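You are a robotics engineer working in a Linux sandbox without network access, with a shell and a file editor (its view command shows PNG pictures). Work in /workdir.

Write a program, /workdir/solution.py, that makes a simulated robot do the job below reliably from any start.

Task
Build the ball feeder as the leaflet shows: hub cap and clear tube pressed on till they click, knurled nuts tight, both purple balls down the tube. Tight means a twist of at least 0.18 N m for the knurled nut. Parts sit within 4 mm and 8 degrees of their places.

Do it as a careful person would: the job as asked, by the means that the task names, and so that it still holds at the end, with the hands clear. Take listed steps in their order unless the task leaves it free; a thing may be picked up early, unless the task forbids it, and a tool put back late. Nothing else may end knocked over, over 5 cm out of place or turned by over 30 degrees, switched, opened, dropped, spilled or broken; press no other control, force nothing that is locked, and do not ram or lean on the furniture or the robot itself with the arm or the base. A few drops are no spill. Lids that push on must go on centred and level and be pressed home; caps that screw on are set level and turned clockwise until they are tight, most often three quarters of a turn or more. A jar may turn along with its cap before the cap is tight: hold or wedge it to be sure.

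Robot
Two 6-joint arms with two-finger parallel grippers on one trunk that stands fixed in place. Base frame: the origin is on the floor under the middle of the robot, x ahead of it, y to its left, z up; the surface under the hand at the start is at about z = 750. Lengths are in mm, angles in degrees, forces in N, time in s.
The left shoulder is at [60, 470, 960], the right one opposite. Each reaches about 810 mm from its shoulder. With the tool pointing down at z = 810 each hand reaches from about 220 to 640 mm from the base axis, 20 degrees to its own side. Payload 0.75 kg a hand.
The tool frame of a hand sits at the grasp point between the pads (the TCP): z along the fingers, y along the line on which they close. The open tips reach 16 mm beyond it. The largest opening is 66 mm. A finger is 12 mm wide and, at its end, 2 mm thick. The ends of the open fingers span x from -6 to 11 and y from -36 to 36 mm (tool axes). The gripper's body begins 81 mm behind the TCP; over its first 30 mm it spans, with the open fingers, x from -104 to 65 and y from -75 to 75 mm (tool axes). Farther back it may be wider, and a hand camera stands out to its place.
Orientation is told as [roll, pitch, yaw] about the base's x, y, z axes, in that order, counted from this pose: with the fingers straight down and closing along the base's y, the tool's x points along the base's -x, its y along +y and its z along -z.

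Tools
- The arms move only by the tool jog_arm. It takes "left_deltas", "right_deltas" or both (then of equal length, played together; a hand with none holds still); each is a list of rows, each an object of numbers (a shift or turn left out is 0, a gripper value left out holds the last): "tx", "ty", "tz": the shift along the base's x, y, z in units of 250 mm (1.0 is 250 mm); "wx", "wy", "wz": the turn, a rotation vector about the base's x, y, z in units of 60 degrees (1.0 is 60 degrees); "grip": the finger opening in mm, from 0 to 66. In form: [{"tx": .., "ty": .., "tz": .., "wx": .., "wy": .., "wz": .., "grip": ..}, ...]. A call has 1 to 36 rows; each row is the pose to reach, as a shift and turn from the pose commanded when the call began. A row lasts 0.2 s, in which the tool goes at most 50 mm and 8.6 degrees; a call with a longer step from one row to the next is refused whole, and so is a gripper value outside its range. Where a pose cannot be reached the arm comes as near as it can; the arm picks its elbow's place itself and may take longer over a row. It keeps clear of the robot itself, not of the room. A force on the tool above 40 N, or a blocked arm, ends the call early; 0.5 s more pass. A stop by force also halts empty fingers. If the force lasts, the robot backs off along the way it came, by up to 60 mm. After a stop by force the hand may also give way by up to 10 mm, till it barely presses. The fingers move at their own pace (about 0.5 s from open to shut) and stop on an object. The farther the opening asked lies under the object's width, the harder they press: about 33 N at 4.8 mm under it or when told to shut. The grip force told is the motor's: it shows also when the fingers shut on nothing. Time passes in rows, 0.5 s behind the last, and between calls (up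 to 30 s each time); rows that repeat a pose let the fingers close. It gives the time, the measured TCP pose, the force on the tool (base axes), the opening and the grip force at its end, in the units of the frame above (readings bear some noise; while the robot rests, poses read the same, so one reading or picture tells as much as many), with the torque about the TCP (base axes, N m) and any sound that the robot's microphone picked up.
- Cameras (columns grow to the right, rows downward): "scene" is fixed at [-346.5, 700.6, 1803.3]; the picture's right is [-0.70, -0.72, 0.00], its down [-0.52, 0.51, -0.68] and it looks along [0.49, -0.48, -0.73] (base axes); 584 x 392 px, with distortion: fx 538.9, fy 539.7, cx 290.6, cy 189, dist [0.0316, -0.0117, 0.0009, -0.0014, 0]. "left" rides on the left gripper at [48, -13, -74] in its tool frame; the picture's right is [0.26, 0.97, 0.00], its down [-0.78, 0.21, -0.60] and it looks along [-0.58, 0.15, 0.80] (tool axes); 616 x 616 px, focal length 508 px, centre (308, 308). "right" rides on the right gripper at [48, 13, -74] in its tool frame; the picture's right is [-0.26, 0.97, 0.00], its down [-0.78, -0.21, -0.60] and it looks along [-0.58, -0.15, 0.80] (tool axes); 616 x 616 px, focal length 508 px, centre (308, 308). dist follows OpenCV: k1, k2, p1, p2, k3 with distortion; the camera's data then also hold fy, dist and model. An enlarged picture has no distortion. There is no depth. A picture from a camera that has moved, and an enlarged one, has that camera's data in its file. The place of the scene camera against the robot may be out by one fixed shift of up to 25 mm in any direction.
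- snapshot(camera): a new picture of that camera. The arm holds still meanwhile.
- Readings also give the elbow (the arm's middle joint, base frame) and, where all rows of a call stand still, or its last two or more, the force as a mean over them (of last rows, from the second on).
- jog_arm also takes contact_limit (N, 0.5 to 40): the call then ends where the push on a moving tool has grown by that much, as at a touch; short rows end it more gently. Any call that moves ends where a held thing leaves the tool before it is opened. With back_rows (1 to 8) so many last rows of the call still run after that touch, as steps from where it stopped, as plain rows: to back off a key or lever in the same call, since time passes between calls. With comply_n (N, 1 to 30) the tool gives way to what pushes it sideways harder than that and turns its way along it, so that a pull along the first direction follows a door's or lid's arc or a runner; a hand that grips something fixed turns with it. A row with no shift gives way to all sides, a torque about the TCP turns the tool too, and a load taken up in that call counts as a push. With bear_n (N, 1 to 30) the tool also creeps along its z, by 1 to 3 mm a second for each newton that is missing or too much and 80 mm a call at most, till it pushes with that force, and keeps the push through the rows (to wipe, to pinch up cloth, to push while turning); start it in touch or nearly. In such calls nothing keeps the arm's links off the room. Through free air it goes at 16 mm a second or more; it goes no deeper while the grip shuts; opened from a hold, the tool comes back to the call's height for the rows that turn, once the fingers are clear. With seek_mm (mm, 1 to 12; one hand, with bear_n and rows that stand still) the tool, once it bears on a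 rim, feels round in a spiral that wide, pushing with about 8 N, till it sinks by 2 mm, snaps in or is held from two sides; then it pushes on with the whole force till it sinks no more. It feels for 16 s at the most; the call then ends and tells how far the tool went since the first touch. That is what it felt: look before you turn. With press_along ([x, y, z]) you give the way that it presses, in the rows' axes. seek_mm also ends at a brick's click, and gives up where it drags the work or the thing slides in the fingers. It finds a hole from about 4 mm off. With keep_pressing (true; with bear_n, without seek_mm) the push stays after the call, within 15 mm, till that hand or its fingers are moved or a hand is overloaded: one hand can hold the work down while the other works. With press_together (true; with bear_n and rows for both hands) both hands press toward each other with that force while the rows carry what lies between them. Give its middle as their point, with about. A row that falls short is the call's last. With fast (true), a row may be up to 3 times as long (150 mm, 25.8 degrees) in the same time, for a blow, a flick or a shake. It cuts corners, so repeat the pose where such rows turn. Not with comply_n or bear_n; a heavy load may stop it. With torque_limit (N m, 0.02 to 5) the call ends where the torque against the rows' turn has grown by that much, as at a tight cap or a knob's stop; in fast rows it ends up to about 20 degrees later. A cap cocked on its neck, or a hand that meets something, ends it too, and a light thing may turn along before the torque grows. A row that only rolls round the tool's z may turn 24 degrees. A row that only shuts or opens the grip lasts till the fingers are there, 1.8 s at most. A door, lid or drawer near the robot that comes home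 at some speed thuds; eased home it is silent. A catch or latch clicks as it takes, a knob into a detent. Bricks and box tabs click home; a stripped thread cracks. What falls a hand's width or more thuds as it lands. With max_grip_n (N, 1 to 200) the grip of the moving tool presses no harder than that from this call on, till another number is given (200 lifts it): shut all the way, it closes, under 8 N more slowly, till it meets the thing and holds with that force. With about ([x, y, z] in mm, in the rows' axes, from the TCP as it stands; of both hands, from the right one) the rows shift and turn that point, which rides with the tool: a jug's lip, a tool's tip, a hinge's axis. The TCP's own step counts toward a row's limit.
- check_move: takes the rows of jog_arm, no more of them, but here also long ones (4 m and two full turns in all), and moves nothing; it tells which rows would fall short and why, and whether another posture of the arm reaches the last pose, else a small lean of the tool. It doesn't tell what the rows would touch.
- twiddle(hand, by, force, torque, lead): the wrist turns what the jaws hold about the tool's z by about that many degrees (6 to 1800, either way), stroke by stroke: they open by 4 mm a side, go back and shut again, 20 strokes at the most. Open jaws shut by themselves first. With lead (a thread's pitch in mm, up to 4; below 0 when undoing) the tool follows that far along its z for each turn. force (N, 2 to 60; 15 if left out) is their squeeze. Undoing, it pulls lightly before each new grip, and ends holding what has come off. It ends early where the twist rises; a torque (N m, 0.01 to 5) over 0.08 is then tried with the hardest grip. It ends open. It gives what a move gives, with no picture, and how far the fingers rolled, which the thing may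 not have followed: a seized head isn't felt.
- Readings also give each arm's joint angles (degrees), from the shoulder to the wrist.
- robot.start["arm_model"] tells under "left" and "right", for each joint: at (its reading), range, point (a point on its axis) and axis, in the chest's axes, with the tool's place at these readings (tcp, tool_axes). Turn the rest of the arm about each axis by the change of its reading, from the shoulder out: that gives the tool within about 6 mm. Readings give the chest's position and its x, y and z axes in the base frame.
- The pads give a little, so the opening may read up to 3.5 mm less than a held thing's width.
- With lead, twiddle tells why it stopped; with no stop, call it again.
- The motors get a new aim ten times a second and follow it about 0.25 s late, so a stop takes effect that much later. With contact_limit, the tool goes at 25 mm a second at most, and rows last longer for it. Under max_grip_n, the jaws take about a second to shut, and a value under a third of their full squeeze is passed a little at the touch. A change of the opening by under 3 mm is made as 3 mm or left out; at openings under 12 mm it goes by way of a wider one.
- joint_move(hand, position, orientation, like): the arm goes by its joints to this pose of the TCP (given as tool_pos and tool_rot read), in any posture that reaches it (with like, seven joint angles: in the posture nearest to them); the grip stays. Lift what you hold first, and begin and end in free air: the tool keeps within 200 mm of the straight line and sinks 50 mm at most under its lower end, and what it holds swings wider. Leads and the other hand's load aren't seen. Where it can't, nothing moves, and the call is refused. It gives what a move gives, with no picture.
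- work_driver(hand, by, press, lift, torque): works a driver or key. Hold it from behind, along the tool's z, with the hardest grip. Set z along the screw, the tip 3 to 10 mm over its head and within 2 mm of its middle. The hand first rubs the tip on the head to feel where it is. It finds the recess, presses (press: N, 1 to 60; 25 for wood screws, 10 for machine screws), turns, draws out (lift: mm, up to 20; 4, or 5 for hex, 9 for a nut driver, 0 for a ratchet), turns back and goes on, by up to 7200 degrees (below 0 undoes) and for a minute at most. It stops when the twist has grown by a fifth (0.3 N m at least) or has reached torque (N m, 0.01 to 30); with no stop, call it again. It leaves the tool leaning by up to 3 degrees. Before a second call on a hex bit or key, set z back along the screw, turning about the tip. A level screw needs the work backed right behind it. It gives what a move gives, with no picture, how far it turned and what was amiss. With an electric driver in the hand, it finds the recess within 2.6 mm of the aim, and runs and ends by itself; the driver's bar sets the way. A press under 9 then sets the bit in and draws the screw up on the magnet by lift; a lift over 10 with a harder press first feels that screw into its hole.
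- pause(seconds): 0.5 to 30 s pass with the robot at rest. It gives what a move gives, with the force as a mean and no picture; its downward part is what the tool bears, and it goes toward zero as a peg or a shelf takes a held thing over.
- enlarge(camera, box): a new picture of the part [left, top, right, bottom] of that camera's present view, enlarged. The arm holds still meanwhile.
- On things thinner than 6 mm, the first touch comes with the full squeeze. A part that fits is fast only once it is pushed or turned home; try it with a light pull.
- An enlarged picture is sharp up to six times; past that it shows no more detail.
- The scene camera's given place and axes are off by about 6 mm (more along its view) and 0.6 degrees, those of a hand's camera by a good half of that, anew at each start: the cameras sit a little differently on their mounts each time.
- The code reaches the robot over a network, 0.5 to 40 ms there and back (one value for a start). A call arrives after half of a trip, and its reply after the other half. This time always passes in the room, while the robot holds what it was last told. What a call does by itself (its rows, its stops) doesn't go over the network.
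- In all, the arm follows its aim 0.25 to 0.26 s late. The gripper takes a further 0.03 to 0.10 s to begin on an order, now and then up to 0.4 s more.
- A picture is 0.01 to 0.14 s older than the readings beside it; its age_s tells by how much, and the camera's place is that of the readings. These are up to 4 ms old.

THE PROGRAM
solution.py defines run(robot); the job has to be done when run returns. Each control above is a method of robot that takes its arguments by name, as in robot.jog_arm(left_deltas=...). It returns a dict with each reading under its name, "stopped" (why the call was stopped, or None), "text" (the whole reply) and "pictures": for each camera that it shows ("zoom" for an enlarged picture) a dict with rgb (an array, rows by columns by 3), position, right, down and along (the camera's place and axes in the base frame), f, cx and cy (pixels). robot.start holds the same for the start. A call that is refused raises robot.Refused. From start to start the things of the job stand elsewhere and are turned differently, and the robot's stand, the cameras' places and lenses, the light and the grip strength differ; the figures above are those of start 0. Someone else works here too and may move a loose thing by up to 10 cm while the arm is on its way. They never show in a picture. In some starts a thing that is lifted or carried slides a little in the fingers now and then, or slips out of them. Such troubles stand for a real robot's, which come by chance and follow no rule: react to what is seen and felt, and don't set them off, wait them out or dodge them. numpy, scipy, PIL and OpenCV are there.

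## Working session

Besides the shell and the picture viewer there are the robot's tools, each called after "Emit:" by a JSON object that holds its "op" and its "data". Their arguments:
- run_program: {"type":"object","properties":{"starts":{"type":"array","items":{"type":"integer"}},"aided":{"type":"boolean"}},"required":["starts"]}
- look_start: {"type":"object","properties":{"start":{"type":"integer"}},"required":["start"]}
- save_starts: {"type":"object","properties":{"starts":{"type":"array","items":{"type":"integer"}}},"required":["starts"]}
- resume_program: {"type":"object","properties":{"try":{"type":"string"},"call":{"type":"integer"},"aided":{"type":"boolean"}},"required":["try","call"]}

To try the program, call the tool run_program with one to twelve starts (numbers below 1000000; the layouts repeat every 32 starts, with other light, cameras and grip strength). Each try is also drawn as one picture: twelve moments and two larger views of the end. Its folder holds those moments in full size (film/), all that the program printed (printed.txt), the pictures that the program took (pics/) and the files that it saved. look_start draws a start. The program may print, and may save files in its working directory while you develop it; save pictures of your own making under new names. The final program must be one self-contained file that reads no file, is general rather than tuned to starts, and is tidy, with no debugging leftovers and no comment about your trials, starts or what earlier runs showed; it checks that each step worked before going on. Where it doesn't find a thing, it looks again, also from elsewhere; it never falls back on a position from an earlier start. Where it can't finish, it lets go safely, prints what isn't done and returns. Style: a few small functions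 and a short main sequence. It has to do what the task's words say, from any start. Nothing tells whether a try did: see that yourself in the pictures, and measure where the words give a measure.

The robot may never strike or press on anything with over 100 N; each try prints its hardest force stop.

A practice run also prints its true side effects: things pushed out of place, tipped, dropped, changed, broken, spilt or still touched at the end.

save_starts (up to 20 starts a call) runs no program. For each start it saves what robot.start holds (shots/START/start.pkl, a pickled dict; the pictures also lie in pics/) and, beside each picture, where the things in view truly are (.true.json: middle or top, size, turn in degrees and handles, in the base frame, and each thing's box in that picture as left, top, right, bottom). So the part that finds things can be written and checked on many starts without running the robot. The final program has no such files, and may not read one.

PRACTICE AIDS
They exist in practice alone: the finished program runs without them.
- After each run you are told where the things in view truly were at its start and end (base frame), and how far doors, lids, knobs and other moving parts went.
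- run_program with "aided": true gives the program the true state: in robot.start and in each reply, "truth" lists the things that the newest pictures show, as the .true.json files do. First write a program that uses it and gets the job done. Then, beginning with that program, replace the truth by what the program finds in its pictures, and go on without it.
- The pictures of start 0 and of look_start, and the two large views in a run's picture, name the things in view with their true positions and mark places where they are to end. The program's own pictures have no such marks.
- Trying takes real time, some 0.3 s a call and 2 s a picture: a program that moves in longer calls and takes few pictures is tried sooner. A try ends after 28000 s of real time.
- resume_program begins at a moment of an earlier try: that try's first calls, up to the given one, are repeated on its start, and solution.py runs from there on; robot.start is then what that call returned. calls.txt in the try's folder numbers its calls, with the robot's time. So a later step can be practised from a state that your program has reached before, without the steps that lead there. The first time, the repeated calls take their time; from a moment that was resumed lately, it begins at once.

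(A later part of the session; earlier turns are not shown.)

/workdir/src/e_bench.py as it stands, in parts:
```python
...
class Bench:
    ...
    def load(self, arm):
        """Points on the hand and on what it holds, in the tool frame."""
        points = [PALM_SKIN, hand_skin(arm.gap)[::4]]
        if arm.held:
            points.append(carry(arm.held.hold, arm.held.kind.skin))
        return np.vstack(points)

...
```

```bash
cd /workdir && cat src/b_models.py src/c_view.py
```

```text
# ---------------------------------------------------------------- the kit and the gripper

POSTS = [(32, 62), (32, -62)]
MAT = np.array([(-175, -340), (75, 340)])
TABLE_LEVEL = -7
GRID = 20

SLAB = Shape([box(-62, 62, -80, 80, 0, 18, .5)])
BASE = Shape(
    [*SLAB.solids, box(-14, 14, 30.6, 41.7, 18, 43.5, .3), box(-14, 14, -19, -10.6, 18, 43.5, .3),
     box(-14, -10.7, -10.6, 30.6, 18, 25.5), box(10.7, 14, -10.6, 30.6, 18, 25.5),
     box(-58.5, 14.6, -54, -51.4, 18, 21), box(-58.5, 14.6, -22.8, -20.2, 18, 21),
     box(-58.5, -55.9, -54, -20.2, 18, 21), box(12, 14.6, -54, -20.2, 18, 21)]
    + [lathe([(8, 18), (8, 51)], *post) for post in POSTS]
    + [lathe([(3, 51), (3, 97.8), (1.8, 99)], *post, 16) for post in POSTS])
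SERVO = Shape([box(-20, 20, -10, 10, 0, 36, 1), box(-27, 27, -9, 9, 26, 28.5, .2),
               lathe([(9, 36), (9, 39)], 10), box(5.5, 14.5, -4.5, 4.5, 39, 55, .4),
               lathe([(2.5, 55), (2.5, 74.8), (1.3, 76)], 10, 0, 16),
               box(-17, -11, -4, 4, 36, 37.4)])
CHUTE = Shape([Solid([(x, y, z) for x in xs for y, z in ((-33, 0), (33, 0), (-33, a), (33, b))])
               for xs, a, b in (((-13.5, -10.7), 16, 28), ((10.7, 13.5), 16, 28),
                                ((-10.7, 10.7), 5, 18.7))])
SHELF = Shape([box(-72, 72, -20, 20, 0, 5, .3)], [hole(3.6, 5, x) for x in (-62, 62)])
WHEEL = Shape([lathe([(46, 0), (46, 18)], sides=64), lathe([(9.5, 18), (9.5, 29.2), (8.7, 30)])],
              [hole(3, 30)] + [hole(10.5, 18, *c) for c in ((32, 0), (0, 32), (-32, 0), (0, -32))])
CAP = Shape([lathe([(9, 0), (9, 12), (7, 14)])])
BRIDGE = Shape([box(-72, 72, -17, 17, 20.5, 27.5, .3),
                lathe([(16.5, 27.5), (16.5, 34.3), (15.8, 35)], sides=32)]
               + [lathe([(8, 0), (8, 20.5)], x) for x in (-62, 62)],
               [hole(13.5, 35), hole(3.55, 27.5, -62), hole(3.55, 27.5, 62)])
NUT = Shape([lathe([(13, 5), (13, 13.2), (12.2, 14)], sides=32), lathe([(5.4, 0), (5.4, 5)])],
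            [hole(3.3, 14)])
TUBE = Shape([lathe([(13, 0), (13, 52)], sides=32)])
BALL = Shape([lathe([(9.5 * np.sin(a), 9.5 - 9.5 * np.cos(a)) for a in np.linspace(.1, 3.04, 11)])])
# What is fixed to the work board (the ball tray, the shelf's two rests) and the leaflet behind it.
FITTINGS = Shape([box(-130, -94, 208, 297, 0, 8, pitch=99)]
                 + [box(10, 60, y - 4, y + 4, 0, 8, pitch=99) for y in (-255, -185)]
                 + [Solid([(x, y, z) for y in (-245, 185)
                           for x, z in ((82, -7), (278, 262), (330, -7))], 99)])

FINGERS_DOWN = np.diag([-1., 1, -1, 1])
PAD = np.array([3.3, 0, 12])
FINGER_TIP = [(-1.65, 0, 16.1), (8.33, 0, 16.1), (-1.65, 1.9, 16.1), (8.33, 1.9, 16.1),
              (-17.2, 4.25, -28), (19, 4.25, -28), (-20, 21.3, -28), (17.1, 21.3, -28)]
FINGER_ROOT = FINGER_TIP[4:] + [(x, y, z) for x in (-28, 28) for y in (6, 28) for z in (-46, -74)]


def finger(side, corners):
    return Solid(np.array(corners) * (1, side, 1), 1.)


FINGERS = {side: Shape([finger(side, FINGER_TIP), finger(side, FINGER_ROOT)]) for side in (-1, 1)}
FINGER_SKIN = {side: shape.skin(3) for side, shape in FINGERS.items()}
PALM = Shape([box(*size, pitch=99) for size in (
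    (-22, 30, -75, 75, -101, -74), (30, 66, -25, 25, -96, -71), (-112, -20, -25, 25, -140, -96),
    (-40, 40, -40, 40, -240, -101))])
PALM_SKIN = PALM.skin(9)
HAND_POINTS = np.vstack([PALM.corners] + [(FINGERS[1].skin(18) + (0, 33, 0)) * (1, k, 1) for k in (-1, 1)])


def hand_skin(gap):
    """Points on the gripper's fingers, in the tool frame."""
    return np.vstack([FINGER_SKIN[side] + (0, side * gap / 2, 0) for side in (-1, 1)])



def spins(step):
    return np.array([spin(angle) for angle in range(0, 360, step)])


class Kind:
    """One sort of part: its looks, the turns that leave it alike, its ways to lie and to be gripped.

    A grip is a point for the pads, the yaws of the closing line in the part's frame, and a width.
    """

    def __init__(self, name, shape, colour, symmetry, grips, rolls=(0,), marks=(), stands=()):
        self.name, self.shape, self.colour, self.symmetry = name, shape, colour, symmetry
        self.skin, self.round, self.marks = shape.skin(4), len(symmetry) > 4, marks
        self.postures = [pose(turn=(roll, 0, 0)) for roll in rolls]
        self.chances = [1] + [.93] * (len(rolls) - 1)
        self.stands = [np.eye(4)] + [pose(turn=(roll, 0, 0)) for roll in stands]
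        grips = [(pose(point) @ hand_pose(yaw, tilt) @ pose(-PAD), width, cost)
                 for point, yaws, width, cost in grips for yaw in yaws for tilt in range(-180, 180, 5)]
        self.grips, self.widths, self.grip_costs = map(np.array, zip(*grips))


def hand_pose(yaw, tilt=0):
    """Fingers down, the camera looking toward yaw; a tilt points the fingers that way too."""
    return spin(yaw) @ pose(turn=(0, -tilt, 0)) @ FINGERS_DOWN


ROUND = spins(10)
END_FOR_END = pose((0, 0, 52), (180, 0, 0))
KINDS = {kind.name: kind for kind in [
    Kind("wheel", WHEEL, "yellow", spins(90), [((0, 0, 26), range(0, 90, 10), 19, 0)]),
    Kind("servo", SERVO, "black", spins(360),
         [((x, 0, 29), (0, 180), 20, 0) for x in (0, 8)] + [((10, 0, 48), (0, 90, 180, 270), 9, 1)],
         (0, 90, -90), [("white", (-14, 0, 37.4)), ("brass", (10, 0, 50))]),
    Kind("chute", CHUTE, "red", spins(360), [((0, y, 13), (90, 270), 27, -y / 20) for y in (0, -12)]),
    Kind("shelf", SHELF, "white", spins(180),
         [((x, 0, 2.5), (0,), 40, abs(x) / 40) for x in (-50, -20, 0, 20, 50)]
         + [((x, 0, z), (0,), 40, z - 3) for x in (-20, 0, 20) for z in (5.5, 7.3)]),
    Kind("bridge", BRIDGE, "blue", spins(180),
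         [((x, 0, 25.5), (0,), 34, abs(x) / 40) for x in (-45, -25, 0, 25, 45)]),
    Kind("cap", CAP, "red", ROUND, [((0, 0, 9), (0,), 18, 0)], (0, 40, 90, 180), stands=(90,)),
    Kind("nut", NUT, "brass", ROUND, [((0, 0, 10), (0,), 26, 0), ((0, 0, 13), (0,), 26, 3)], stands=(90,)),
    Kind("ball", BALL, "purple", ROUND, [((0, 0, 9.5), (0,), 19, 0)]),
    Kind("tube", TUBE, "haze", np.r_[ROUND, END_FOR_END @ ROUND],
         [((0, 0, z), (0,), 26, 0) for z in (30, 40)], (90, 0), stands=(90,))]}

# ---------------------------------------------------------------- pictures

MAT_COLOUR = np.array([-.45, 0, -.15])
# Bounds on log(red / green), log(blue / green) and log(brightness / the mat's brightness).
COLOURS = {
    "wood": [(.04, .33, -.6, -.14, -.2, 9)],
    "red": [(.6, 9, -.5, .3, -9, 9)],
    "white": [(-.15, .12, -.14, .15, .4, 9)],
    "yellow": [(-.05, .3, -9, -.7, -.7, 9)],
    "blue": [(-9, -.2, .25, 9, -9, 9)],
    "brass": [(-.35, .36, -9, -.6, -9, 9)],
    "purple": [(.12, 9, .35, 9, -9, 9)],
    "lilac": [(.02, 9, .15, 9, -9, 9)],
    "grey": [(-.25, .4, -.55, .3, -9, .25)],
    "haze": [(-.27, .3, -.5, .15, -.4, 9)],
    "black": [(-.25, .25, -.13, .3, -9, -.1), (-9, .1, .2, 9, -9, 9), (-.3, .36, -9, -.45, -9, 9),
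              (-.33, .25, -.3, .3, -9, -.7)],
}


def blur(image, sigma):
    return cv2.GaussianBlur(image.astype(np.float32), (0, 0), sigma)


def sample(image, uv, border=cv2.BORDER_REPLICATE):
    flat = uv.astype(np.float32).reshape(-1, uv.shape[-2], 2)
    values = cv2.remap(image, flat, None, cv2.INTER_LINEAR, borderMode=border)
    return values.reshape(uv.shape[:-1] + image.shape[2:])


class View:
    """One picture of a hand camera, the camera's pose T, and the shapes that ride in front of it."""

    def __init__(self, picture, mat_tone=None):
        self.rgb, self.f = np.asarray(picture["rgb"]), picture["f"]
        self.centre = np.array([picture["cx"], picture["cy"]]) - .5
        self.size = np.array(self.rgb.shape[1::-1])
        self.given = pose(picture["position"])
        axes = np.array([picture["right"], picture["down"], picture["along"]]).T
        self.given[:3, :3] = Rotation.from_matrix(axes).as_matrix()
        self.T, self.fingers = np.eye(4), []
        r, g, b = cv2.split(blur(self.rgb, 2) + 3)
        self.mat = (g > 1.2 * r) & (g > 1.02 * b) & (b > .85 * r) & (g > 18)
        self.tones = blur(np.sqrt(self.rgb + 8.), .7)
        self.mat_tone, self.masks = mat_tone, {}
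        if mat_tone is None or self.mat.mean() > .1:
            greens = self.rgb[self.mat] if self.mat.any() else self.rgb[0]
            self.mat_tone = np.log(np.median(greens, axis=0) + 4)

    @property
    def eye(self):
        return self.T[:3, 3]

    def project(self, points):
        c = (points - self.eye) @ self.T[:3, :3]
        return c[..., :2] / np.maximum(c[..., 2:], 1) * self.f + self.centre

    def rays(self, uv):
        return np.c_[(uv - self.centre) / self.f, np.ones(len(uv))]

    def ground(self, uv, level=0):
        d = self.rays(uv) @ self.T[:3, :3].T
        return self.eye + d * (level - self.eye[2]) / np.minimum(d[:, 2:], -.01)

    def shows(self, points, others=(), margin=-.15):
        """Which points are in the picture and not behind a finger or one of the other shapes."""
        uv = self.project(points)
        seen = ((uv > 4) & (uv < self.size - 5)).all(1)
        for shape, T in [(s, self.T @ T) for s, T in self.fingers] + list(others):
            back = inv(T)
            swell = max(margin, .8) if shape in FINGERS.values() else margin
            seen[seen] = ~shape.hides(carry(back, self.eye), carry(back, points[seen]), swell)
        return seen

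    def unhidden(self, *others):
        """For every third pixel, whether it looks past the fingers and the other shapes."""
        uv = np.stack(np.meshgrid(*[np.arange(1., n, 3) for n in self.size]), -1)
        return self.shows(carry(self.T, 999 * self.rays(uv.reshape(-1, 2))), others).reshape(uv.shape[:2])

    def mask(self, colour):
        """How well each pixel has the colour, from 0 to 255."""
        if colour not in self.masks:
            shift = (MAT_COLOUR - self.mat_tone).astype(np.float32)
            r, g, b = cv2.split(np.log(blur(self.rgb, 1) + 4) + shift)
            features = r - g, b - g, np.maximum(np.maximum(r, g), b)
            depth = np.max([np.min([np.minimum(x - low, high - x) for x, low, high in
                                    zip(features, bounds[::2], bounds[1::2])], 0)
                            for bounds in COLOURS[colour]], 0)
            self.masks[colour] = (np.clip(.5 + depth / .1, 0, 1) * 255).astype(np.uint8)
        return self.masks[colour]

    def contrast(self, shape, T, colour, shifts, others=(), band=2.):
        """For each shift of the shape, the sum round its silhouette of colour inside less outside."""
        points, uv, normals, silhouette, _ = self.outline(shape, T, others)
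        stride = len(points) // 250 + 1
        points, uv, normals = (x[silhouette][::stride] for x in (points, uv, normals))
        mm = normals * self.f / norm(points - self.eye, axis=1)[:, None]
        back = inv(T) @ self.T
        outer = ~shape.hides(back[:3, 3], carry(back, 999 * self.rays(uv + mm)))
        if not outer.any():
            return np.zeros(len(shifts)), 0
        uv = self.project(points[outer] + shifts[:, None])
        inside, outside = (sample(self.mask(colour), uv + k * band * mm[outer]) / 255 for k in (-1, 1))
        return (inside - outside).sum(1) * stride, outer.sum() * stride

    def outline(self, shape, T, others=()):
        """Visible edge points, their pixels and normals, and which are silhouette, or that or a hole."""
        points, tangents, out, holes = shape.outline(carry(inv(T), self.eye))
        points, tangents, out = carry(T, points), tangents @ T[:3, :3].T, out @ T[:3, :3].T
        seen = self.shows(points, others)
        points, tangents, out = points[seen], tangents[seen], out[seen]
        uv = self.project(points)
        normals = unit(self.project(points + .1 * tangents) - uv + 1e-9)[:, ::-1] * (-1, 1)
        normals[dot(self.project(points + out) - uv, normals) < 0] *= -1
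        return points, uv, normals, out.any(1), out.any(1) | holes[seen]

    def find_edges(self, uv, normals, width):
        """How far along each normal the best edge lies within the width, and how strong it is."""
        steps = np.arange(-width - 1, width + 1.1, .5)
        across = uv[:, None] + steps[:, None] * normals[:, None]
        along = normals[:, None, ::-1] * (1.5, -1.5)
        profile = sum(sample(self.tones, across + k * along) for k in (-1, 0, 1)) / 3
        slope, steps = norm(profile[:, 2:] - profile[:, :-2], axis=2), steps[2:-2]
        left, mid, right = slope[:, :-2], slope[:, 1:-1], slope[:, 2:]
        peaks = mid * (mid >= right) * (mid > left)
        best = np.arange(len(uv)), np.argmax(peaks * np.exp(-(steps / width) ** 2), 1)
        bend = np.minimum(left[best] - 2 * mid[best] + right[best], -1e-6)
        return steps[best[1]] + np.clip(.25 * (left[best] - right[best]) / bend, -.5, .5), peaks[best]

    def grid_lines(self):
        """Points on the mat's lines, their normals, and the number of the piece of line each is on."""
        zoom = min(self.f / 500, 2) ** .7
        s = 1.1 * zoom
        x = np.arange(-int(4 * s), int(4 * s) + 1, dtype=np.float32)
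        g0 = np.exp(-x * x / 2 / s ** 2)
        g0 /= g0.sum()
        g1, g2 = x * g0 / s ** 2, (x * x / s ** 2 - 1) * g0 / s ** 2
        g2 -= g0 * g2.sum()
        light = np.log(self.rgb.mean(2, dtype=np.float32) + 12)
        gx, gy, xx, yy, xy = (cv2.sepFilter2D(light, -1, a, b) for a, b in
                              ((g1, g0), (g0, g1), (g2, g0), (g0, g2), (g1, g1)))
        ridge = np.maximum(np.hypot((xx - yy) / 2, xy) - (xx + yy) / 2, 1e-6)
        a, b = blur((yy - xx) * ridge, 2.5 * zoom), blur(-2 * xy * ridge, 2.5 * zoom)
        angle = np.arctan2(b, a) / 2
        shift = (gx * np.cos(angle) + gy * np.sin(angle)) / ridge
        on = (cv2.erode(self.mat.astype(np.uint8), np.ones((5, 5))) > 0) & (ridge * s * s > .02)
        on &= (np.abs(shift) < .6) & (np.hypot(a, b) > .6 * blur(ridge ** 2, 2.5 * zoom))
        on[:3] = on[-3:] = on[:, :3] = on[:, -3:] = False
        pieces = cv2.connectedComponents(on.astype(np.uint8))[1][on]
        normals = np.c_[np.cos(angle[on]), np.sin(angle[on])]
        uv = np.argwhere(on)[:, ::-1] + normals * shift[on][:, None]
        long = np.bincount(pieces)[pieces] >= 6
        return uv[long], normals[long], pieces[long]


def line_axes(view, T, uv, normals):
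    """For each line point, the axis that stays constant along it, and whether it runs with the grid."""
    planes = unit(np.cross(view.rays(uv), np.c_[normals[:, ::-1] * (-1, 1), 0 * uv[:, 0]]))
    slant = np.abs(planes @ T[:3, :3].T)[:, :2]
    return slant.argmax(1), slant.min(1) < .07


def rough_camera(view, lines):
    """The camera's pose from the grid alone, up to whole grid steps, starting some degrees off."""
    uv, normals, pieces = lines
    rays, T = view.rays(uv), view.T.copy()
    numbers, counts = np.unique(pieces, return_counts=True)
    planes = np.array([np.linalg.svd(rays[pieces == n], full_matrices=False)[2][2] for n in numbers])
    for scale in (.15, .1, .07, .05, .03, .02, .01, .01, .005):
        turned = planes @ T[:3, :3].T
        axes = np.eye(3)[np.abs(turned[:, :2]).argmin(1)]
        error, J = dot(turned, axes), np.cross(turned, axes)
        JW = J.T * np.minimum(counts, 40) ** 2 / (1 + (error / scale) ** 2) ** 2
        T = moved(T, np.r_[0, 0, 0, -np.degrees(np.linalg.solve(JW @ J + np.eye(3), JW @ error))])
    axis, straight = line_axes(view, T, uv, normals)
    d = rays @ T[:3, :3].T
    slope = -d[np.arange(len(d)), axis] / d[:, 2]
    weight = straight * (d[:, 2] / norm(d, axis=1)) ** 2
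    heights = T[2, 3] + np.arange(-60, 60, .5)
    waves = np.array([np.exp(2j * np.pi / GRID * np.outer(heights, slope[axis == k])) @ weight[axis == k]
                      for k in (0, 1)])
    best = np.abs(waves).sum(0).argmax()
    phase = -np.angle(waves[:, best]) * GRID / 2 / np.pi
    T[:3, 3] = np.r_[phase + np.round((T[:2, 3] - phase) / GRID) * GRID, heights[best]]
    return T


def fix_camera(view, lines, guess, doubt):
    """The camera's pose on the grid near the guess, with its information matrix; None if unclear."""
    uv, normals, _ = lines
    axis, straight = line_axes(view, guess, uv, normals)
    rays, axis, T = view.rays(uv[straight]), axis[straight], guess
    if len(rays) < 150:
        return None
    each, prior = np.arange(len(rays)), np.diag(np.repeat(doubt, 3) ** -2.)
    for scale in (4, 3, 2, 1.5, 1, .7, .5, .4):
        d = rays @ T[:3, :3].T
        reach = T[2, 3] / np.maximum(-d[:, 2], .05)
        error = (T[axis, 3] + reach * d[each, axis] + GRID / 2) % GRID - GRID / 2
        slope = np.eye(3)[axis]
        slope[:, 2] = d[each, axis] / np.maximum(-d[:, 2], .05)
        pixel = reach * norm(slope, axis=1) / view.f
        miss = error / np.maximum(1, 1.5 * pixel)
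        J = np.c_[slope, np.radians(np.cross(d * reach[:, None], slope))]
        JW = J.T * np.minimum(pixel, .3 / pixel) / (1 + (miss / scale) ** 2) ** 2
        T = moved(T, -np.linalg.solve(JW @ J + prior, JW @ error + prior @ offset(T, guess)))
    return (T, JW @ J) if np.mean(np.abs(miss) < .7) > .65 else None


def fit(views, shape, guess, doubt, widths=(3, 2, 1.5, 1, .7), others=(), pivot=None, riders=()):
    """Fits the shape's edges to the views. Gives the pose, and the share of its outline that was met.

    The doubts say how far it may have shifted and turned about the pivot; the widths (mm) how far
    edges are sought. Riders are further shapes, posed in its frame.
    """
    first = frame = pose(carry(guess, shape.middle) if pivot is None else pivot)
    T, prior, met = guess, np.diag(np.array(doubt, float) ** -2), np.zeros(1)
    for width in widths:
        H, b, met = prior.copy(), -prior @ offset(frame, first), [np.zeros(1)]
        group = [(shape, T)] + [(rider, T @ U) for rider, U in riders]
        for view, k in product(views, range(len(group))):
            points, uv, normals, _, bold = view.outline(*group[k], [*others, *group[:k], *group[k + 1:]])
            if len(points) < 5:
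                continue
            depth = (points - view.eye) @ view.T[:3, 2]
            pixel = np.median(depth) / view.f
            span = np.clip(round(width / pixel), 2, 24)
            error, strength = view.find_edges(uv, normals, span)
            slope = np.c_[normals, -dot(normals, uv - view.centre) / view.f] @ view.T[:3, :3].T
            slope *= view.f / depth[:, None]
            J = np.c_[slope, np.radians(np.cross(points - frame[:3, 3], slope))]
            weight = np.clip(strength / .35, 0, 1) ** 2 / (1 + (3 * error / span) ** 2) ** 2
            JW = J.T * weight * np.where(bold, 1, .5) / (1 + (.25 / pixel) ** 2)
            H, b = H + JW @ J, b + JW @ error
            met.append(((np.abs(error) < max(1, .35 / pixel)) & (strength > .15))[bold])
        frame = moved(frame, np.linalg.solve(H, b))
        T = frame @ inv(first) @ guess
    return T, np.concatenate(met).mean()
```

```bash
cd /workdir && cat src/cc_find.py; grep -n "drawn" runs/021_start6/log.txt | head -40; grep -n "drawn" runs/021_start4/log.txt | head
```

```text
# ---------------------------------------------------------------- finding the parts

WORK_AREA = np.array([(-188, -440), (105, 500)])
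FOUND, SUSPECT, CLEAR = .45, .22, .65  # scores of a fit


def floor_under(points):
    """The height of the mat or the table under each point."""
    on_mat = ((points[..., :2] > MAT[0]) & (points[..., :2] < MAT[1])).all(-1)
    return np.where(on_mat, 0, TABLE_LEVEL)


def resting(shape, turn, spot):
    """The pose of the shape, turned so, with its middle over the spot and lying on the bench."""
    T = pose(np.r_[spot[:2], 0]) @ turn @ pose(-shape.middle)
    return above(T, floor_under(np.asarray(spot)) - carry(T, shape.corners)[:, 2].min())


def patch(reach, step, heights=(0,)):
    """Shifts that cover a square."""
    steps = np.arange(-reach, reach + .01, step)
    return np.array([(x, y, z) for x in steps for y in steps for z in heights])


def best_views(views, shape, T, others, count):
    """The views that show most of the shape, and show it largest."""
    points = carry(T, shape.corners[::len(shape.corners) // 24 + 1])
    worth = [view.shows(points, others).mean() ** 3 / norm(points[0] - view.eye) for view in views]
    return [views[i] for i in np.argsort(worth)[::-1][:count] if worth[i] >= .05 * max(worth)]


def climb(views, kind, T, others, steps=(3, 2.5, 2, 1.5)):
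    """Shifts and turns the pose so that its silhouette parts the kind's colour from the rest."""
    turning = not kind.round or 10 < lean(T) < 170
    for step in steps:
        middle, options = carry(T, kind.shape.middle), []
        shifts = patch(2 * step, step * 2 / 3, np.arange(-2, 3) * step * .8)
        for angle in np.array([0, -1, 1] if turning else [0]) * 60 * step / kind.shape.radius:
            U = pose(middle) @ spin(angle) @ pose(-middle) @ T
            worth = agreement(views, kind, U, others, shifts, step) - .003 * np.abs(shifts[:, 2])
            options.append((worth.max(), pose(shifts[worth.argmax()]) @ U))
        T = max(options, key=lambda option: option[0])[1]
    return T


def agreement(views, kind, T, others, shifts=np.zeros((1, 3)), band=2.):
    """Up to 1 for each shift: how well the silhouette has the colour inside and none outside."""
    sums = [view.contrast(kind.shape, T, kind.colour, shifts, others, band) for view in views]
    return sum(total for total, _ in sums) / (sum(count for _, count in sums) + kind.shape.radius)


def polish(views, kind, T, others, doubt, widths=(3, 2, 1.5, 1, .7), pivot=None):
    """Fits the edges; the score is high when colours and edges all agree with the pose."""
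    T, met = fit(views, kind.shape, T, doubt, widths, others, pivot)
    return np.sqrt(met * max(agreement(views, kind, T, others)[0], 0)), T


def refine(views, kind, T, others, doubt):
    """Polishes a pose that is nearly right, or else some millimetres off."""
    results = [polish(views, kind, T, others, doubt)]
    if results[0][0] < CLEAR:
        results.append(polish(views, kind, climb(views, kind, T, others), others, doubt))
    return max(results, key=lambda result: result[0])


def colour_votes(view, colour):
    mask = cv2.morphologyEx(view.mask(colour), cv2.MORPH_OPEN, np.ones((3, 3)))
    return (mask[1::3, 1::3] / np.float32(127.5) - 1) * view.unhidden()


class Search:
    """Looks for one kind of part in some views, among other things that are known."""
    HEIGHTS = (0,)

    def __init__(self, views, kind, others):
        self.views, self.kind, self.others = views, kind, others
        self.votes = {view: self.vote(view) for view in views}
        inward = kind.shape.middle - kind.skin
        self.points = (kind.skin + unit(inward + 1e-6))[::len(kind.skin) // 120 + 1]

    def vote(self, view):
        """For every third pixel 1 if it has the colour, -1 if not, 0 if it shows something known."""
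        votes = colour_votes(view, self.kind.colour)
        uv = np.argwhere(votes > 0)[:, ::-1] * 3. + 1
        level = 0 if self.kind.colour in ("haze", "black", "brass") else 12
        ground = view.ground(uv, level)
        votes[votes > 0] *= view.shows(ground, self.others, 2) & (ground[:, 0] > WORK_AREA[0, 0] - level)
        return votes

    def support(self, views, points):
        """From -1 to 1: how much the views agree that these groups of points have the colour."""
        votes = np.array([sample(self.votes[view], (view.project(points) - 1) / 3, cv2.BORDER_CONSTANT)
                          for view in views])
        return votes.sum((0, -1)) / (np.abs(votes).sum((0, -1)) + .3 * points.shape[-2])

    def spots(self):
        """The middles of the patches on the bench that have the colour and a fitting size."""
        size = np.sort(self.kind.shape.high - self.kind.shape.low)
        x, y = np.meshgrid(*[np.arange(low, high, 4.) for low, high in WORK_AREA.T])
        points = np.stack([x, y, 0 * x], -1)
        points[..., 2] = floor_under(points) + .6 * size[0]
        agreed = blur(self.support(self.views, points.reshape(-1, 1, 3)).reshape(x.shape), 1) > .15
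        count, labels = cv2.connectedComponents(agreed.astype(np.uint8))
        patches = sorted((points[labels == k] for k in range(1, count)), key=len, reverse=True)
        return [p.mean(0) for p in patches if .15 < 16 * len(p) / size[1] / size[2] < 3][:8]

    def lay(self, turn, spot):
        return resting(self.kind.shape, turn, spot)

    def guesses(self, views, posture, spot):
        """The likeliest few poses in this posture near the spot."""
        kind, upright = self.kind, abs(posture[2, 2]) > .99
        shifts = patch(9 + kind.shape.radius // 8 * 3, 3, self.HEIGHTS)
        poses = [self.lay(spin(yaw) @ posture, spot)
                 for yaw in range(0, 360 // len(kind.symmetry) if upright else 360, 10)]
        worth = np.array([self.support(views, carry(T, self.points) + shifts[:, None]) for T in poses])
        best = worth.max(1)
        peaks = [i for i in np.argsort(-best) if best[i] >= max(best[i - 1], best[(i + 1) % len(best)])]
        return [climb(views, kind, pose(shifts[worth[i].argmax()]) @ poses[i], self.others)
                for i in (range(len(poses)) if len(poses) < 10 else peaks[:3]) if best[i] > best.max() - .25]

    def examine(self, spot):
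        """The best score and pose of such a part near the spot."""
        kind, results = self.kind, [(0, None)]
        views = best_views(self.views, kind.shape, self.lay(np.eye(4), spot), self.others, 4)
        for posture, chance in zip(kind.postures, kind.chances):
            for T in self.guesses(views, posture, spot):
                flat, tilted = (polish(views, kind, T, self.others, (5, 5, 4, a, a, 8)) for a in (.3, 6))
                score, T = tilted if tilted[0] > flat[0] + .05 else flat
                results.append((score * chance * self.likelihood(views, T), T))
        return max(results, key=lambda result: result[0])

    def likelihood(self, views, T):
        """0 if the pose runs into something; near 1 if the kind's marks of other colours are in place."""
        body = carry(T, (self.kind.skin + self.kind.shape.middle) / 2)
        if body[:, 0].mean() < WORK_AREA[0, 0] or any(
                other.distance(carry(inv(U), body), 1) < -2 for other, U in self.others):
            return 0
        seen = [sample(view.mask(colour), view.project(carry(T, [point])))[0] / 255
                for view in views for colour, point in self.kind.marks if view.shows(carry(T, [point]))[0]]
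        return .7 + .45 * np.mean(seen) if seen else 1

    def finds(self):
        """Scores and poses of all that looks like such a part, the best first."""
        results = [self.examine(spot) for spot in self.spots()]
        return sorted((result for result in results if result[0] > 0), key=lambda result: -result[0])


class TumbleSearch(Search):
    """Looks near a point for a part that lies in any posture and at any height, as after a fall."""
    HEIGHTS = (-10, -5, 0, 5)
    FLIPS = [pose(turn=180 * axis) for axis in np.eye(4)[:, :3]]

    def __init__(self, views, kind, others, point):
        super().__init__(views, kind, others)
        self.point, self.facets = point, kind.shape.facets(400)

    def vote(self, view):
        """Leaves out only those known things that have much the same colour."""
        votes, in_sight = colour_votes(view, self.kind.colour), view.unhidden()
        for thing in self.others:
            pixels = in_sight & ~view.unhidden(thing)
            if (votes[pixels] > 0).sum() > .4 * pixels.sum():
                votes[pixels] = np.minimum(votes[pixels], 0)
        return votes

    def spots(self):
        """The middles of the clouds in space that have the colour and lie open to the sky."""
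        x, y, z = np.mgrid[-110:111:4, -110:111:4, -4:130:4]
        points = np.stack([x + self.point[0], y + self.point[1], z], -1)
        agreed = np.array([self.support(self.views, layer.reshape(-1, 1, 3)) > .6 for layer in points])
        agreed = agreed.reshape(x.shape) & (z > floor_under(points)) & (points[..., 0] < 90)
        for shape, T in self.others:
            local = carry(inv(T), points[agreed])
            agreed[agreed] = ~shape.hides(carry(inv(T), self.point + (0, 0, 9999)), local, 2)
        labels, count = ndimage.label(agreed)
        clouds = [points[labels == k] for k in range(1, count + 1)]
        volume = np.prod(self.kind.shape.high - self.kind.shape.low)
        clouds = [cloud for cloud in clouds if .03 < 64 * len(cloud) / volume < 12]
        return [cloud.mean(0) for cloud in sorted(clouds, key=len, reverse=True)[:4]]

    def lay(self, turn, spot):
        return pose(spot) @ turn @ pose(-self.kind.shape.middle)

    def cover(self, turns, places):
        """For each pose, how much of the colour its silhouettes cover, less what they cover besides."""
        points, normals = self.facets[:, None] @ turns.inv().as_matrix()
        total = 0
        for view in self.views:
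            uv = view.project(points + places[:, None])
            facing = np.abs(dot(normals, unit(places - view.eye)[:, None]))
            total += dot(sample(self.votes[view], (uv - 1) / 3, cv2.BORDER_CONSTANT), facing)
        return total

    def tumbled(self, spot):
        """The best of many random poses, each worked step by step into the colour, and its flips."""
        shape, random = self.kind.shape, np.random.default_rng(0)
        turns, places = Rotation.random(150, random), np.tile(spot, (150, 1))
        best = np.full(150, -np.inf)
        for step in np.geomspace(.4, .015, 200):
            turned = Rotation.from_rotvec(random.normal(0, step, places.shape)) * turns
            shifted = places + random.normal(0, step * shape.radius / 2, places.shape)
            worth = self.cover(turned, shifted)
            better = worth >= best
            turns[better], places[better], best[better] = turned[better], shifted[better], worth[better]
            keep = np.argsort(-best)[:int(15 + 350 * step)]
            turns, places, best = turns[keep], places[keep], best[keep]
        centre = self.facets[0].mean(0)
        return [pose(places[k], turns[k].as_rotvec(degrees=True)) @ pose(centre) @ flip
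                @ pose(-centre - shape.middle) for k in (0, 5, 12) for flip in self.FLIPS]

    def examine(self, spot):
        results = [super().examine(spot)]
        for T in self.tumbled(spot) if results[0][0] < CLEAR else ():
            for _ in range(2):
                score, T = polish(self.views, self.kind, T, self.others, (4, 4, 4, 12, 12, 12))
            results.append((score * (.95 - lean(T) / 2000) * self.likelihood(self.views, T), T))
        return max(results, key=lambda result: result[0])

    def likelihood(self, views, T):
        """Also 0 for a pose in mid-air."""
        points = carry(T, self.kind.skin)
        gaps = [shape.distance(carry(inv(U), points), 4) for shape, U in self.others]
        return super().likelihood(views, T) * (min((points[:, 2] - floor_under(points)).min(), *gaps) < 3)
324: 313  549.5    drawn [-11.86  -4.18   0.  ] [-3.39  3.23 -0.28 -0.06 -0.68  0.47]
332: 321  559.6    drawn [-9.51 -8.84  0.  ] [-4.13  2.32  0.14  0.58  0.77  1.87]
340: 329  570.3    drawn [-11.26 -12.22   0.  ] [-0.04 -0.1  -0.12  0.06 -0.16  1.24]
348: 337  580.4    drawn [-11.48 -12.18   0.  ] [-1.38  0.72 -0.26  0.36  0.18  2.02]
356: 345  590.7    drawn [-11.64 -13.31   0.  ] [-0.17 -0.17 -0.03 -0.1   0.13  1.75]
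364: 353  602.1    drawn [-18.61 -13.9    0.  ] [-5.22  4.38  0.01  0.23 -0.07  1.9 ]
372: 361  613.5    drawn [-12.42 -18.11   0.  ] [ 0.65  0.33 -0.11  0.35  0.15  2.47]
380: 369  624.2    drawn [-17.44 -18.95   0.  ] [-0.99  0.65 -0.05  0.09 -0.19  1.88]
389: 379  641.4    drawn [-17.1  -19.41   0.  ] [-0.56  0.03 -0.13  0.9   0.29  2.66]
397: 387  652.6    drawn [-17.25 -19.91   0.  ] [-1.23  0.9   0.13  0.11  0.38  2.46]
405: 395  664.1    drawn [-17.32 -21.3    0.  ] [-1.7   0.9  -0.03  0.18 -0.51  2.47]
414: 404  679.3    drawn [-21.38 -22.43   0.  ] [-3.68  2.29  0.26  0.52  0.51  3.43]
422: 412  691.0    drawn [-19.2  -24.84   0.  ] [ 0.18  0.43 -0.03  0.29 -0.24  2.61]
430: 420  702.7    drawn [-21.54 -25.57   0.  ] [-2.18  1.16  0.06  0.3   0.01  3.78]
438: 428  714.9    drawn [-20.88 -27.05   0.  ] [-0.31  0.13 -0.01  0.4  -0.1   3.67]
446: 436  727.4    drawn [-20.83 -27.6    0.  ] [ 0.47 -0.59  0.16  0.42 -0.1   3.4 ]
454: 444  738.7    drawn [-26.15 -28.69   0.  ] [-2.84  1.61  0.13  0.41  0.21  3.65]
463: 454  757.5    drawn [-24.17 -30.38   0.  ] [-0.85  0.04 -0.    0.73  0.07  3.57]
471: 462  768.8    drawn [-24.75 -31.07   0.  ] [-0.52 -0.07 -0.13  0.58  0.28  3.76]
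479: 470  780.6    drawn [-25.87 -31.25   0.  ] [-2.06  0.89 -0.19  0.54 -0.01  3.88]
487: 478  792.1    drawn [-31.38 -33.32   0.  ] [-3.41  2.5   0.07  0.66 -0.03  4.27]
495: 486  804.3    drawn [-25.49 -35.63   0.  ] [ 1.12 -0.74  0.57  0.64 -0.14  3.92]
503: 494  817.4    drawn [-26.67 -35.48   0.  ] [ 0.46 -0.5  -0.16  0.64  0.06  4.02]
512: 503  834.4    drawn [-28.41 -36.06   0.  ] [-0.35 -0.53  0.04  0.83 -0.26  4.28]
520: 511  847.0    drawn [-29.45 -36.43   0.  ] [-2.33  0.42  0.46  0.78  0.33  4.45]
529: 520  863.8    drawn [-35.03 -38.33   0.  ] [-2.74  1.21  0.11  0.48 -0.14  4.56]
538: 529  880.4    drawn [-34.36 -39.98   0.  ] [-2.7   0.82  1.02  0.74 -0.05  4.39]
546: 537  892.9    drawn [-31.98 -41.81   0.  ] [-1.12 -0.11  0.23  0.57 -0.06  4.69]
554: 545  905.6    drawn [-31.25 -42.53   0.  ] [-0.1  -0.49  0.17  0.54  0.15  4.37]
562: 553  917.9    drawn [-31.36 -42.05   0.  ] [ 0.16 -0.4  -0.15  0.31 -0.53  4.54]
572: 562  934.3    drawn [-33.54 -42.59   0.  ] [-1.14 -0.41  0.49  1.41 -0.01  4.27]
580: 570  950.0    drawn [-33.34 -43.9    0.  ] [-1.01  0.18 -0.1   1.48 -0.39  3.97]
589: 580  971.5    drawn [-32.37 -43.87   0.  ] [-0.42 -1.07  0.14  1.35 -0.18  3.7 ]
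190: 192  377.5    drawn [1.09 2.34 0.  ] [ 0.91  0.48  1.92 -0.44  0.38  0.79]
198: 200  388.4    drawn [-2.62  3.33  0.  ] [-1.2   0.21  1.3  -0.79 -0.17  0.17]
206: 208  400.2    drawn [-1.72  4.26  0.  ] [-0.4  -0.2   0.05 -0.79  0.09  0.09]
214: 216  412.3    drawn [-0.69  5.4   0.  ] [ 1.97 -0.31  0.06 -0.31  0.28  0.18]
222: 224  424.6    drawn [-2.08  6.59  0.  ] [ 2.82  0.6   0.48 -0.61  0.28  0.24]
231: 233  439.6    drawn [-5.02  7.03  0.  ] [ 2.09  0.42  0.35 -0.57  0.17 -0.47]
240: 242  454.8    drawn [-8.44  7.11  0.  ] [-0.53  0.03  0.54 -0.64 -0.03 -1.02]
248: 250  466.7    drawn [-9.82  6.94  0.  ] [-0.03  0.06 -0.03 -0.03 -0.4  -1.43]
256: 258  479.0    drawn [-9.52  9.32  0.  ] [-0.2  -0.09  0.04 -0.07  0.07 -0.65]
265: 267  493.6    drawn [-8.93 10.14  0.  ] [-0.45  0.02  0.2  -0.45  0.07 -0.87]
```

```bash
cd /workdir && sed -n 548,566p runs/021_start6/log.txt | cut -c1-260; ls runs/021_start6; sed -n 544,556p runs/021_start6/calls.txt | cut -c1-400; cat dev/tr.py; cat dev/hook.py 2>/dev/null | head -80
```

```text
 538  895.2    turned  {'comply_n': 2, 'torque_limit': 0.15} [ 1.01 -1.47 -0.52] [-10.6   5.9   9.6] [ 0.14 -0.02  0.  ] about nut 0.03
 539  896.4    opened 46.4 [ 3.13 -0.23 -2.92] [-4.5  3.2 -0.5]
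 541  897.9    look None
 541  897.9    nut 0.70 [ 65.44 105.75  83.57] pad off [4.87 1.41 5.25]
 542  899.5    line_up 0.39 [-0.26  0.29  1.24] [-0.14 -0.08 -0.17]
 543  900.4    gripped 24.8 32.7 [ 5.3 -5.6  0.2] [0.14 0.11 0.1 ] moved [ 0.14 -0.21 -0.1 ]
 545  905.6    drawn [-31.25 -42.53   0.  ] [-0.1  -0.49  0.17  0.54  0.15  4.37]
 546  907.5    by 50.6 pivot [ 2.48 -3.92 -2.09]
 546  907.5    turned  {'comply_n': 2, 'torque_limit': 0.15} [ 1.06 -2.38 -0.78] [-9.2  6.   9.1] [ 0.1  -0.07  0.05] about nut 0.07
 547  908.7    opened 45.7 [ 3.77  0.46 -2.5 ] [-2.2  0.9  0.4]
 549  910.2    look None
 549  910.2    nut 0.70 [ 65.54 105.27  83.53] pad off [4.43 1.97 4.62]
 550  911.8    line_up 0.93 [ 0.25 -0.9   3.3 ] [-0.26 -0.47 -0.15]
 551  912.7    gripped 24.5 32.7 [ 7.4 -5.1  0.4] [-0.05 -0.02 -0.05] moved [-0.17  0.32  0.2 ]
 553  917.9    drawn [-31.36 -42.05   0.  ] [ 0.16 -0.4  -0.15  0.31 -0.53  4.54]
 554  920.0     jog_arm {'bear_n': 8, 'press_along': [0.009251369959354187, 0.031101132314855555, -0.9994734272218592], 'about': [1.7189632568287116, -4.532829251290835, -7.883637651012437], 'comply_n': 2, 'torque_limit': 0.15} | stopped in row 6 (left hand): 
 554  920.0    by 38.0 pivot [ 2.51 -4.08 -2.13]
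 554  920.0    turned RESISTED {'comply_n': 2, 'torque_limit': 0.15} [ 3.11 -0.51 -0.65] [0.4 0.9 2.4] [-0.07  0.12 -0.17] about nut -0.18
 555  921.3    opened 46.4 [ 3.87  0.27 -0.26] [ 1.6 -0.8  0. ]
calls.txt
film
film.png
log.txt
pics
printed.txt
rec.pkl
solution.py
544 904.5 s jog_arm
545 905.6 s jog_arm
546 907.5 s jog_arm
547 908.7 s jog_arm
548 910.2 s jog_arm
549 910.2 s snapshot
550 911.8 s jog_arm
551 912.7 s jog_arm
552 916.8 s jog_arm
553 917.9 s jog_arm
554 920.0 s jog_arm
555 921.3 s jog_arm
556 922.6 s jog_arm
# usage: tr.py run start name from to : truth changes of a thing
import sys,pickle
run,s,key,a,b=int(sys.argv[1]),int(sys.argv[2]),sys.argv[3],int(sys.argv[4]),int(sys.argv[5])
rec=pickle.load(open('/workdir/runs/%03d_start%d/rec.pkl'%(run,s),'rb')); last=None; o=[]
for n,name,kw,r in rec['calls']:
    if a<=n<=b and 'truth' in r:
        t=[(*map(int,t['centre']),'t%d'%t['tilt']) for t in r['truth'] if key in t['name']]
        if t!=last: o.append('%d%s:%s'%(n,name[0],str(t).replace(' ','').replace("'",'')[1:-1]))
        last=t
print(' '.join(o))


# ================= development hook (not part of the final program)
import pickle as _pk, time as _tm, traceback as _tb, os as _os
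np.set_printoptions(precision=2, suppress=True, linewidth=220)
_LOG = open('log.txt', 'w'); _REC = dict(views=[], calls=[], notes=[]); _N = [0, 0.]
_B = [None]; _TRUTH = {}
def say(*a):
    if str(a[0]) == 'bench': _B[0] = a[1]; return
    print('%4d %6.1f' % tuple(_N), *a, file=_LOG, flush=True)
    if str(a[0]) == '=====': _REC.setdefault('states', []).append((_N[0], _state()))
_KEPT = [None]
def _keep(x): _KEPT[0] = x; return ''
def _state():
    b = _B[0]
    return _pk.dumps(dict(base=b.base, more={k: v for k, v in b.__dict__.items() if k not in ('robot', 'parts', 'arms', 'base', 'busy')}, busy=b.arms.index(b.busy), parts=[{k: v for k, v in p.__dict__.items() if k not in ('kind', 'host', 'seat', 'entry')} for p in b.parts], arms=[{**{k: v for k, v in a.__dict__.items() if k not in ('robot', 'reply', 'held')}, 'held': b.parts.index(a.held) if a.held else None} for a in b.arms]))
class _Spy:
    def __init__(s, r): s._r = r; s.start = r.start; s.Refused = r.Refused
    def __getattr__(s, name):
        def call(**kw):
            _N[0] += 1
            t = _tm.time(); r = getattr(s._r, name)(**kw); _REC['notes'].append((_N[0], name, _tm.time() - t, r.get('time_s', _N[1]) - _N[1])); _N[1] = r.get('time_s', _N[1])
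            _REC['calls'].append((_N[0], name, kw, {k: v for k, v in r.items() if k != 'pictures'}))
            extra = [l for l in r['text'].split('\n') if 'out of reach' in l or not l.startswith(('left', 'right', 'chest', 'time_s', 'taken', 'truth'))]
            if extra or r['stopped']: say('   ', name, {k: v for k, v in kw.items() if 'deltas' not in k}, '|', ' | '.join(extra))
            return r
        return call
_place = Arm.place
def _place2(arm, view):
    _place(arm, view)
    if not hasattr(view, 'rec'): view.rec = dict(n=_N[0], side=arm.side, f=view.f, centre=view.centre, given=view.given, angles=view.angles, gap=arm.gap); _REC['views'].append(view.rec)
    if _B[0]: view.rec.update(base=_B[0].base, parts=[(p.T, p.hold) for p in _B[0].parts], held=arm.held and _B[0].parts.index(arm.held))
    view.rec.update(T=view.T, fingers=[T for s, T in view.fingers], tone=view.mat_tone, tool=arm.tool(view.angles))
Arm.place = _place2
_run = run
def run(robot):
    t0 = _tm.process_time()
    try: _run(_Spy(robot))
    except Exception: say(_tb.format_exc()); print(_tb.format_exc()[-500:])
    finally:
        say('cpu', _tm.process_time() - t0); _pk.dump(_REC, open('rec.pkl', 'wb'))
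```

```bash
cd /workdir && cat > dev/t22.py <<'E'
import sys,pickle,numpy as np
np.set_printoptions(precision=2,suppress=True,linewidth=200)
run,s,a,b=map(int,sys.argv[1:5])
rec=pickle.load(open('/workdir/runs/%03d_start%d/rec.pkl'%(run,s),'rb'))
side=sys.argv[5]
for n,name,kw,r in rec['calls']:
    if a<=n<=b and side+'_tool_pos' in r:
        rows=kw.get(side+'_deltas',[{}])
        last=np.array([rows[-1].get(k,0) for k in ("tx","ty","tz","wx","wy","wz")])*[250,250,250,60,60,60]
        print(n,name,len(rows),last,'->',r[side+'_tool_pos'],r[side+'_tool_rot'],'F',r[side+'_contact_force'],r[side+'_finger_gap'],r['stopped'])
        if len(sys.argv)>6: print('    ',[(t['name'],t['centre'],t.get('yaw')) for t in r.get('truth',[]) if any(k in t['name'] for k in ('base','nut','board','mat'))])
E
python3 dev/t22.py 21 6 541 556 left 1 | cut -c1-330
```

```text
542 jog_arm 5 [ 1.36  3.68  5.37 -2.44 -0.08  0.29] -> [606.6, 80.2, 855.5] [-4.8, -36.5, -2.1] F [5.7, -4.4, -0.4] 46.4 None
     [('knurled nut', [603.0, 65.0, 848.0], 79.0), ('knurled nut', [367.0, -70.0, 764.0], 175.0), ('feeder base', [565.0, 7.0, 807.0], -96.0), ('green work board', [491.0, -42.0, 757.0], -90.0)]
543 jog_arm 1 [0. 0. 0. 0. 0. 0.] -> [606.8, 80.3, 855.4] [-4.9, -36.6, -2.1] F [5.3, -5.6, 0.2] 24.8 None
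     [('knurled nut', [603.0, 65.0, 848.0], 78.0), ('knurled nut', [367.0, -70.0, 764.0], 175.0), ('feeder base', [565.0, 7.0, 807.0], -96.0), ('green work board', [491.0, -42.0, 757.0], -90.0)]
544 jog_arm 18 [-31.97 -44.11 -12.96   1.17   0.76  -0.26] -> [606.7, 79.5, 855.2] [-3.8, -36.6, 1.2] F [0.0, 8.9, 1.2] 24.8 None
     [('knurled nut', [604.0, 64.0, 848.0], 82.0), ('knurled nut', [367.0, -70.0, 764.0], 175.0), ('feeder base', [565.0, 6.0, 807.0], -96.0), ('green work board', [491.0, -42.0, 757.0], -90.0)]
545 jog_arm 3 [31.5  42.36  8.43  0.1  -0.62  4.06] -> [606.3, 79.5, 855.0] [-3.9, -36.2, 1.5] F [3.3, -3.3, 1.1] 24.8 None
     [('knurled nut', [603.0, 65.0, 848.0], 82.0), ('knurled nut', [367.0, -70.0, 764.0], 175.0), ('feeder base', [565.0, 7.0, 807.0], -96.0), ('green work board', [491.0, -42.0, 757.0], -90.0)]
546 jog_arm 7 [  0.    -0.     0.    -3.74  -2.67 -50.46] -> [611.9, 76.8, 863.6] [-8.5, -41.7, -46.6] F [-9.2, 6.0, 9.1] 24.8 None
     [('knurled nut', [604.0, 65.0, 848.0], 32.0), ('knurled nut', [367.0, -70.0, 764.0], 175.0), ('feeder base', [565.0, 7.0, 807.0], -96.0), ('green work board', [491.0, -42.0, 757.0], -90.0)]
547 jog_arm 3 [ 4.12 -2.52 14.98 -1.13 -1.37  0.32] -> [614.6, 79.7, 861.9] [-8.7, -41.8, -46.0] F [-2.2, 0.9, 0.4] 45.7 None
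     [('knurled nut', [603.0, 65.0, 848.0], 32.0), ('knurled nut', [367.0, -70.0, 764.0], 175.0), ('feeder base', [565.0, 7.0, 807.0], -96.0), ('green work board', [491.0, -42.0, 757.0], -90.0)]
548 jog_arm 5 [-9.19 -0.55 -3.96  5.47  3.91 46.09] -> [606.0, 77.8, 862.4] [-2.9, -37.0, -3.9] F [-5.2, 5.1, 1.1] 45.7 None
     [('knurled nut', [603.0, 65.0, 848.0], 32.0), ('knurled nut', [367.0, -70.0, 764.0], 175.0), ('feeder base', [565.0, 7.0, 807.0], -96.0), ('green work board', [491.0, -42.0, 757.0], -90.0)]
550 jog_arm 5 [ 1.39  4.11  6.42 -2.37 -0.08  0.56] -> [606.2, 80.8, 853.5] [-4.7, -36.1, -2.2] F [7.1, -5.8, -1.9] 45.7 None
     [('knurled nut', [603.0, 65.0, 848.0], 32.0), ('knurled nut', [367.0, -70.0, 764.0], 175.0), ('feeder base', [565.0, 7.0, 807.0], -96.0), ('green work board', [491.0, -42.0, 757.0], -90.0)]
551 jog_arm 1 [0. 0. 0. 0. 0. 0.] -> [605.9, 80.3, 853.7] [-4.7, -36.1, -2.3] F [7.4, -5.1, 0.4] 24.5 None
     [('knurled nut', [603.0, 65.0, 848.0], 33.0), ('knurled nut', [367.0, -70.0, 764.0], 175.0), ('feeder base', [565.0, 7.0, 807.0], -96.0), ('green work board', [491.0, -42.0, 757.0], -90.0)]
552 jog_arm 18 [-32.15 -43.55 -13.26   1.19   0.78  -0.25] -> [605.6, 79.6, 853.9] [-3.6, -36.3, 1.1] F [-2.1, 12.4, -0.3] 24.5 None
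     [('knurled nut', [603.0, 65.0, 849.0], 37.0), ('knurled nut', [367.0, -70.0, 764.0], 175.0), ('feeder base', [565.0, 6.0, 807.0], -96.0), ('green work board', [491.0, -42.0, 757.0], -90.0)]
553 jog_arm 3 [31.42 41.94  8.81  0.1  -0.82  4.15] -> [605.8, 79.9, 852.9] [-3.9, -36.4, 1.7] F [5.0, -4.8, 0.3] 24.5 None
     [('knurled nut', [603.0, 65.0, 848.0], 38.0), ('knurled nut', [367.0, -70.0, 764.0], 175.0), ('feeder base', [565.0, 7.0, 807.0], -96.0), ('green work board', [491.0, -42.0, 757.0], -90.0)]
554 jog_arm 7 [  0.    -0.     0.    -3.74  -2.66 -50.47] -> [612.7, 79.8, 858.5] [-8.2, -40.3, -33.7] F [0.4, 0.9, 2.4] 24.5 stopped in row 6 (left hand): the torque grew by the amount asked; the commanded pose is now the measured one
     [('knurled nut', [606.0, 66.0, 847.0], 4.0), ('knurled nut', [367.0, -70.0, 764.0], 175.0), ('feeder base', [567.0, 8.0, 807.0], -97.0), ('green work board', [491.0, -42.0, 757.0], -90.0)]
555 jog_arm 3 [ 0.26 -0.16  0.86 -0.06 -0.09  0.01] -> [613.4, 80.6, 858.8] [-8.1, -40.3, -33.4] F [1.6, -0.8, 0.0] 46.4 None
     [('knurled nut', [606.0, 65.0, 848.0], 4.0), ('knurled nut', [367.0, -70.0, 764.0], 175.0), ('feeder base', [566.0, 7.0, 807.0], -97.0), ('green work board', [491.0, -42.0, 757.0], -90.0)]
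556 jog_arm 4 [-7.63 -1.87 -0.93  4.05  3.13 33.09] -> [604.1, 76.8, 862.3] [-3.4, -36.8, -3.4] F [-5.0, 4.5, 1.0] 46.4 None
     [('knurled nut', [606.0, 65.0, 848.0], 4.0), ('knurled nut', [367.0, -70.0, 764.0], 175.0), ('feeder base', [566.0, 7.0, 807.0], -97.0), ('green work board', [491.0, -42.0, 757.0], -90.0)]
```

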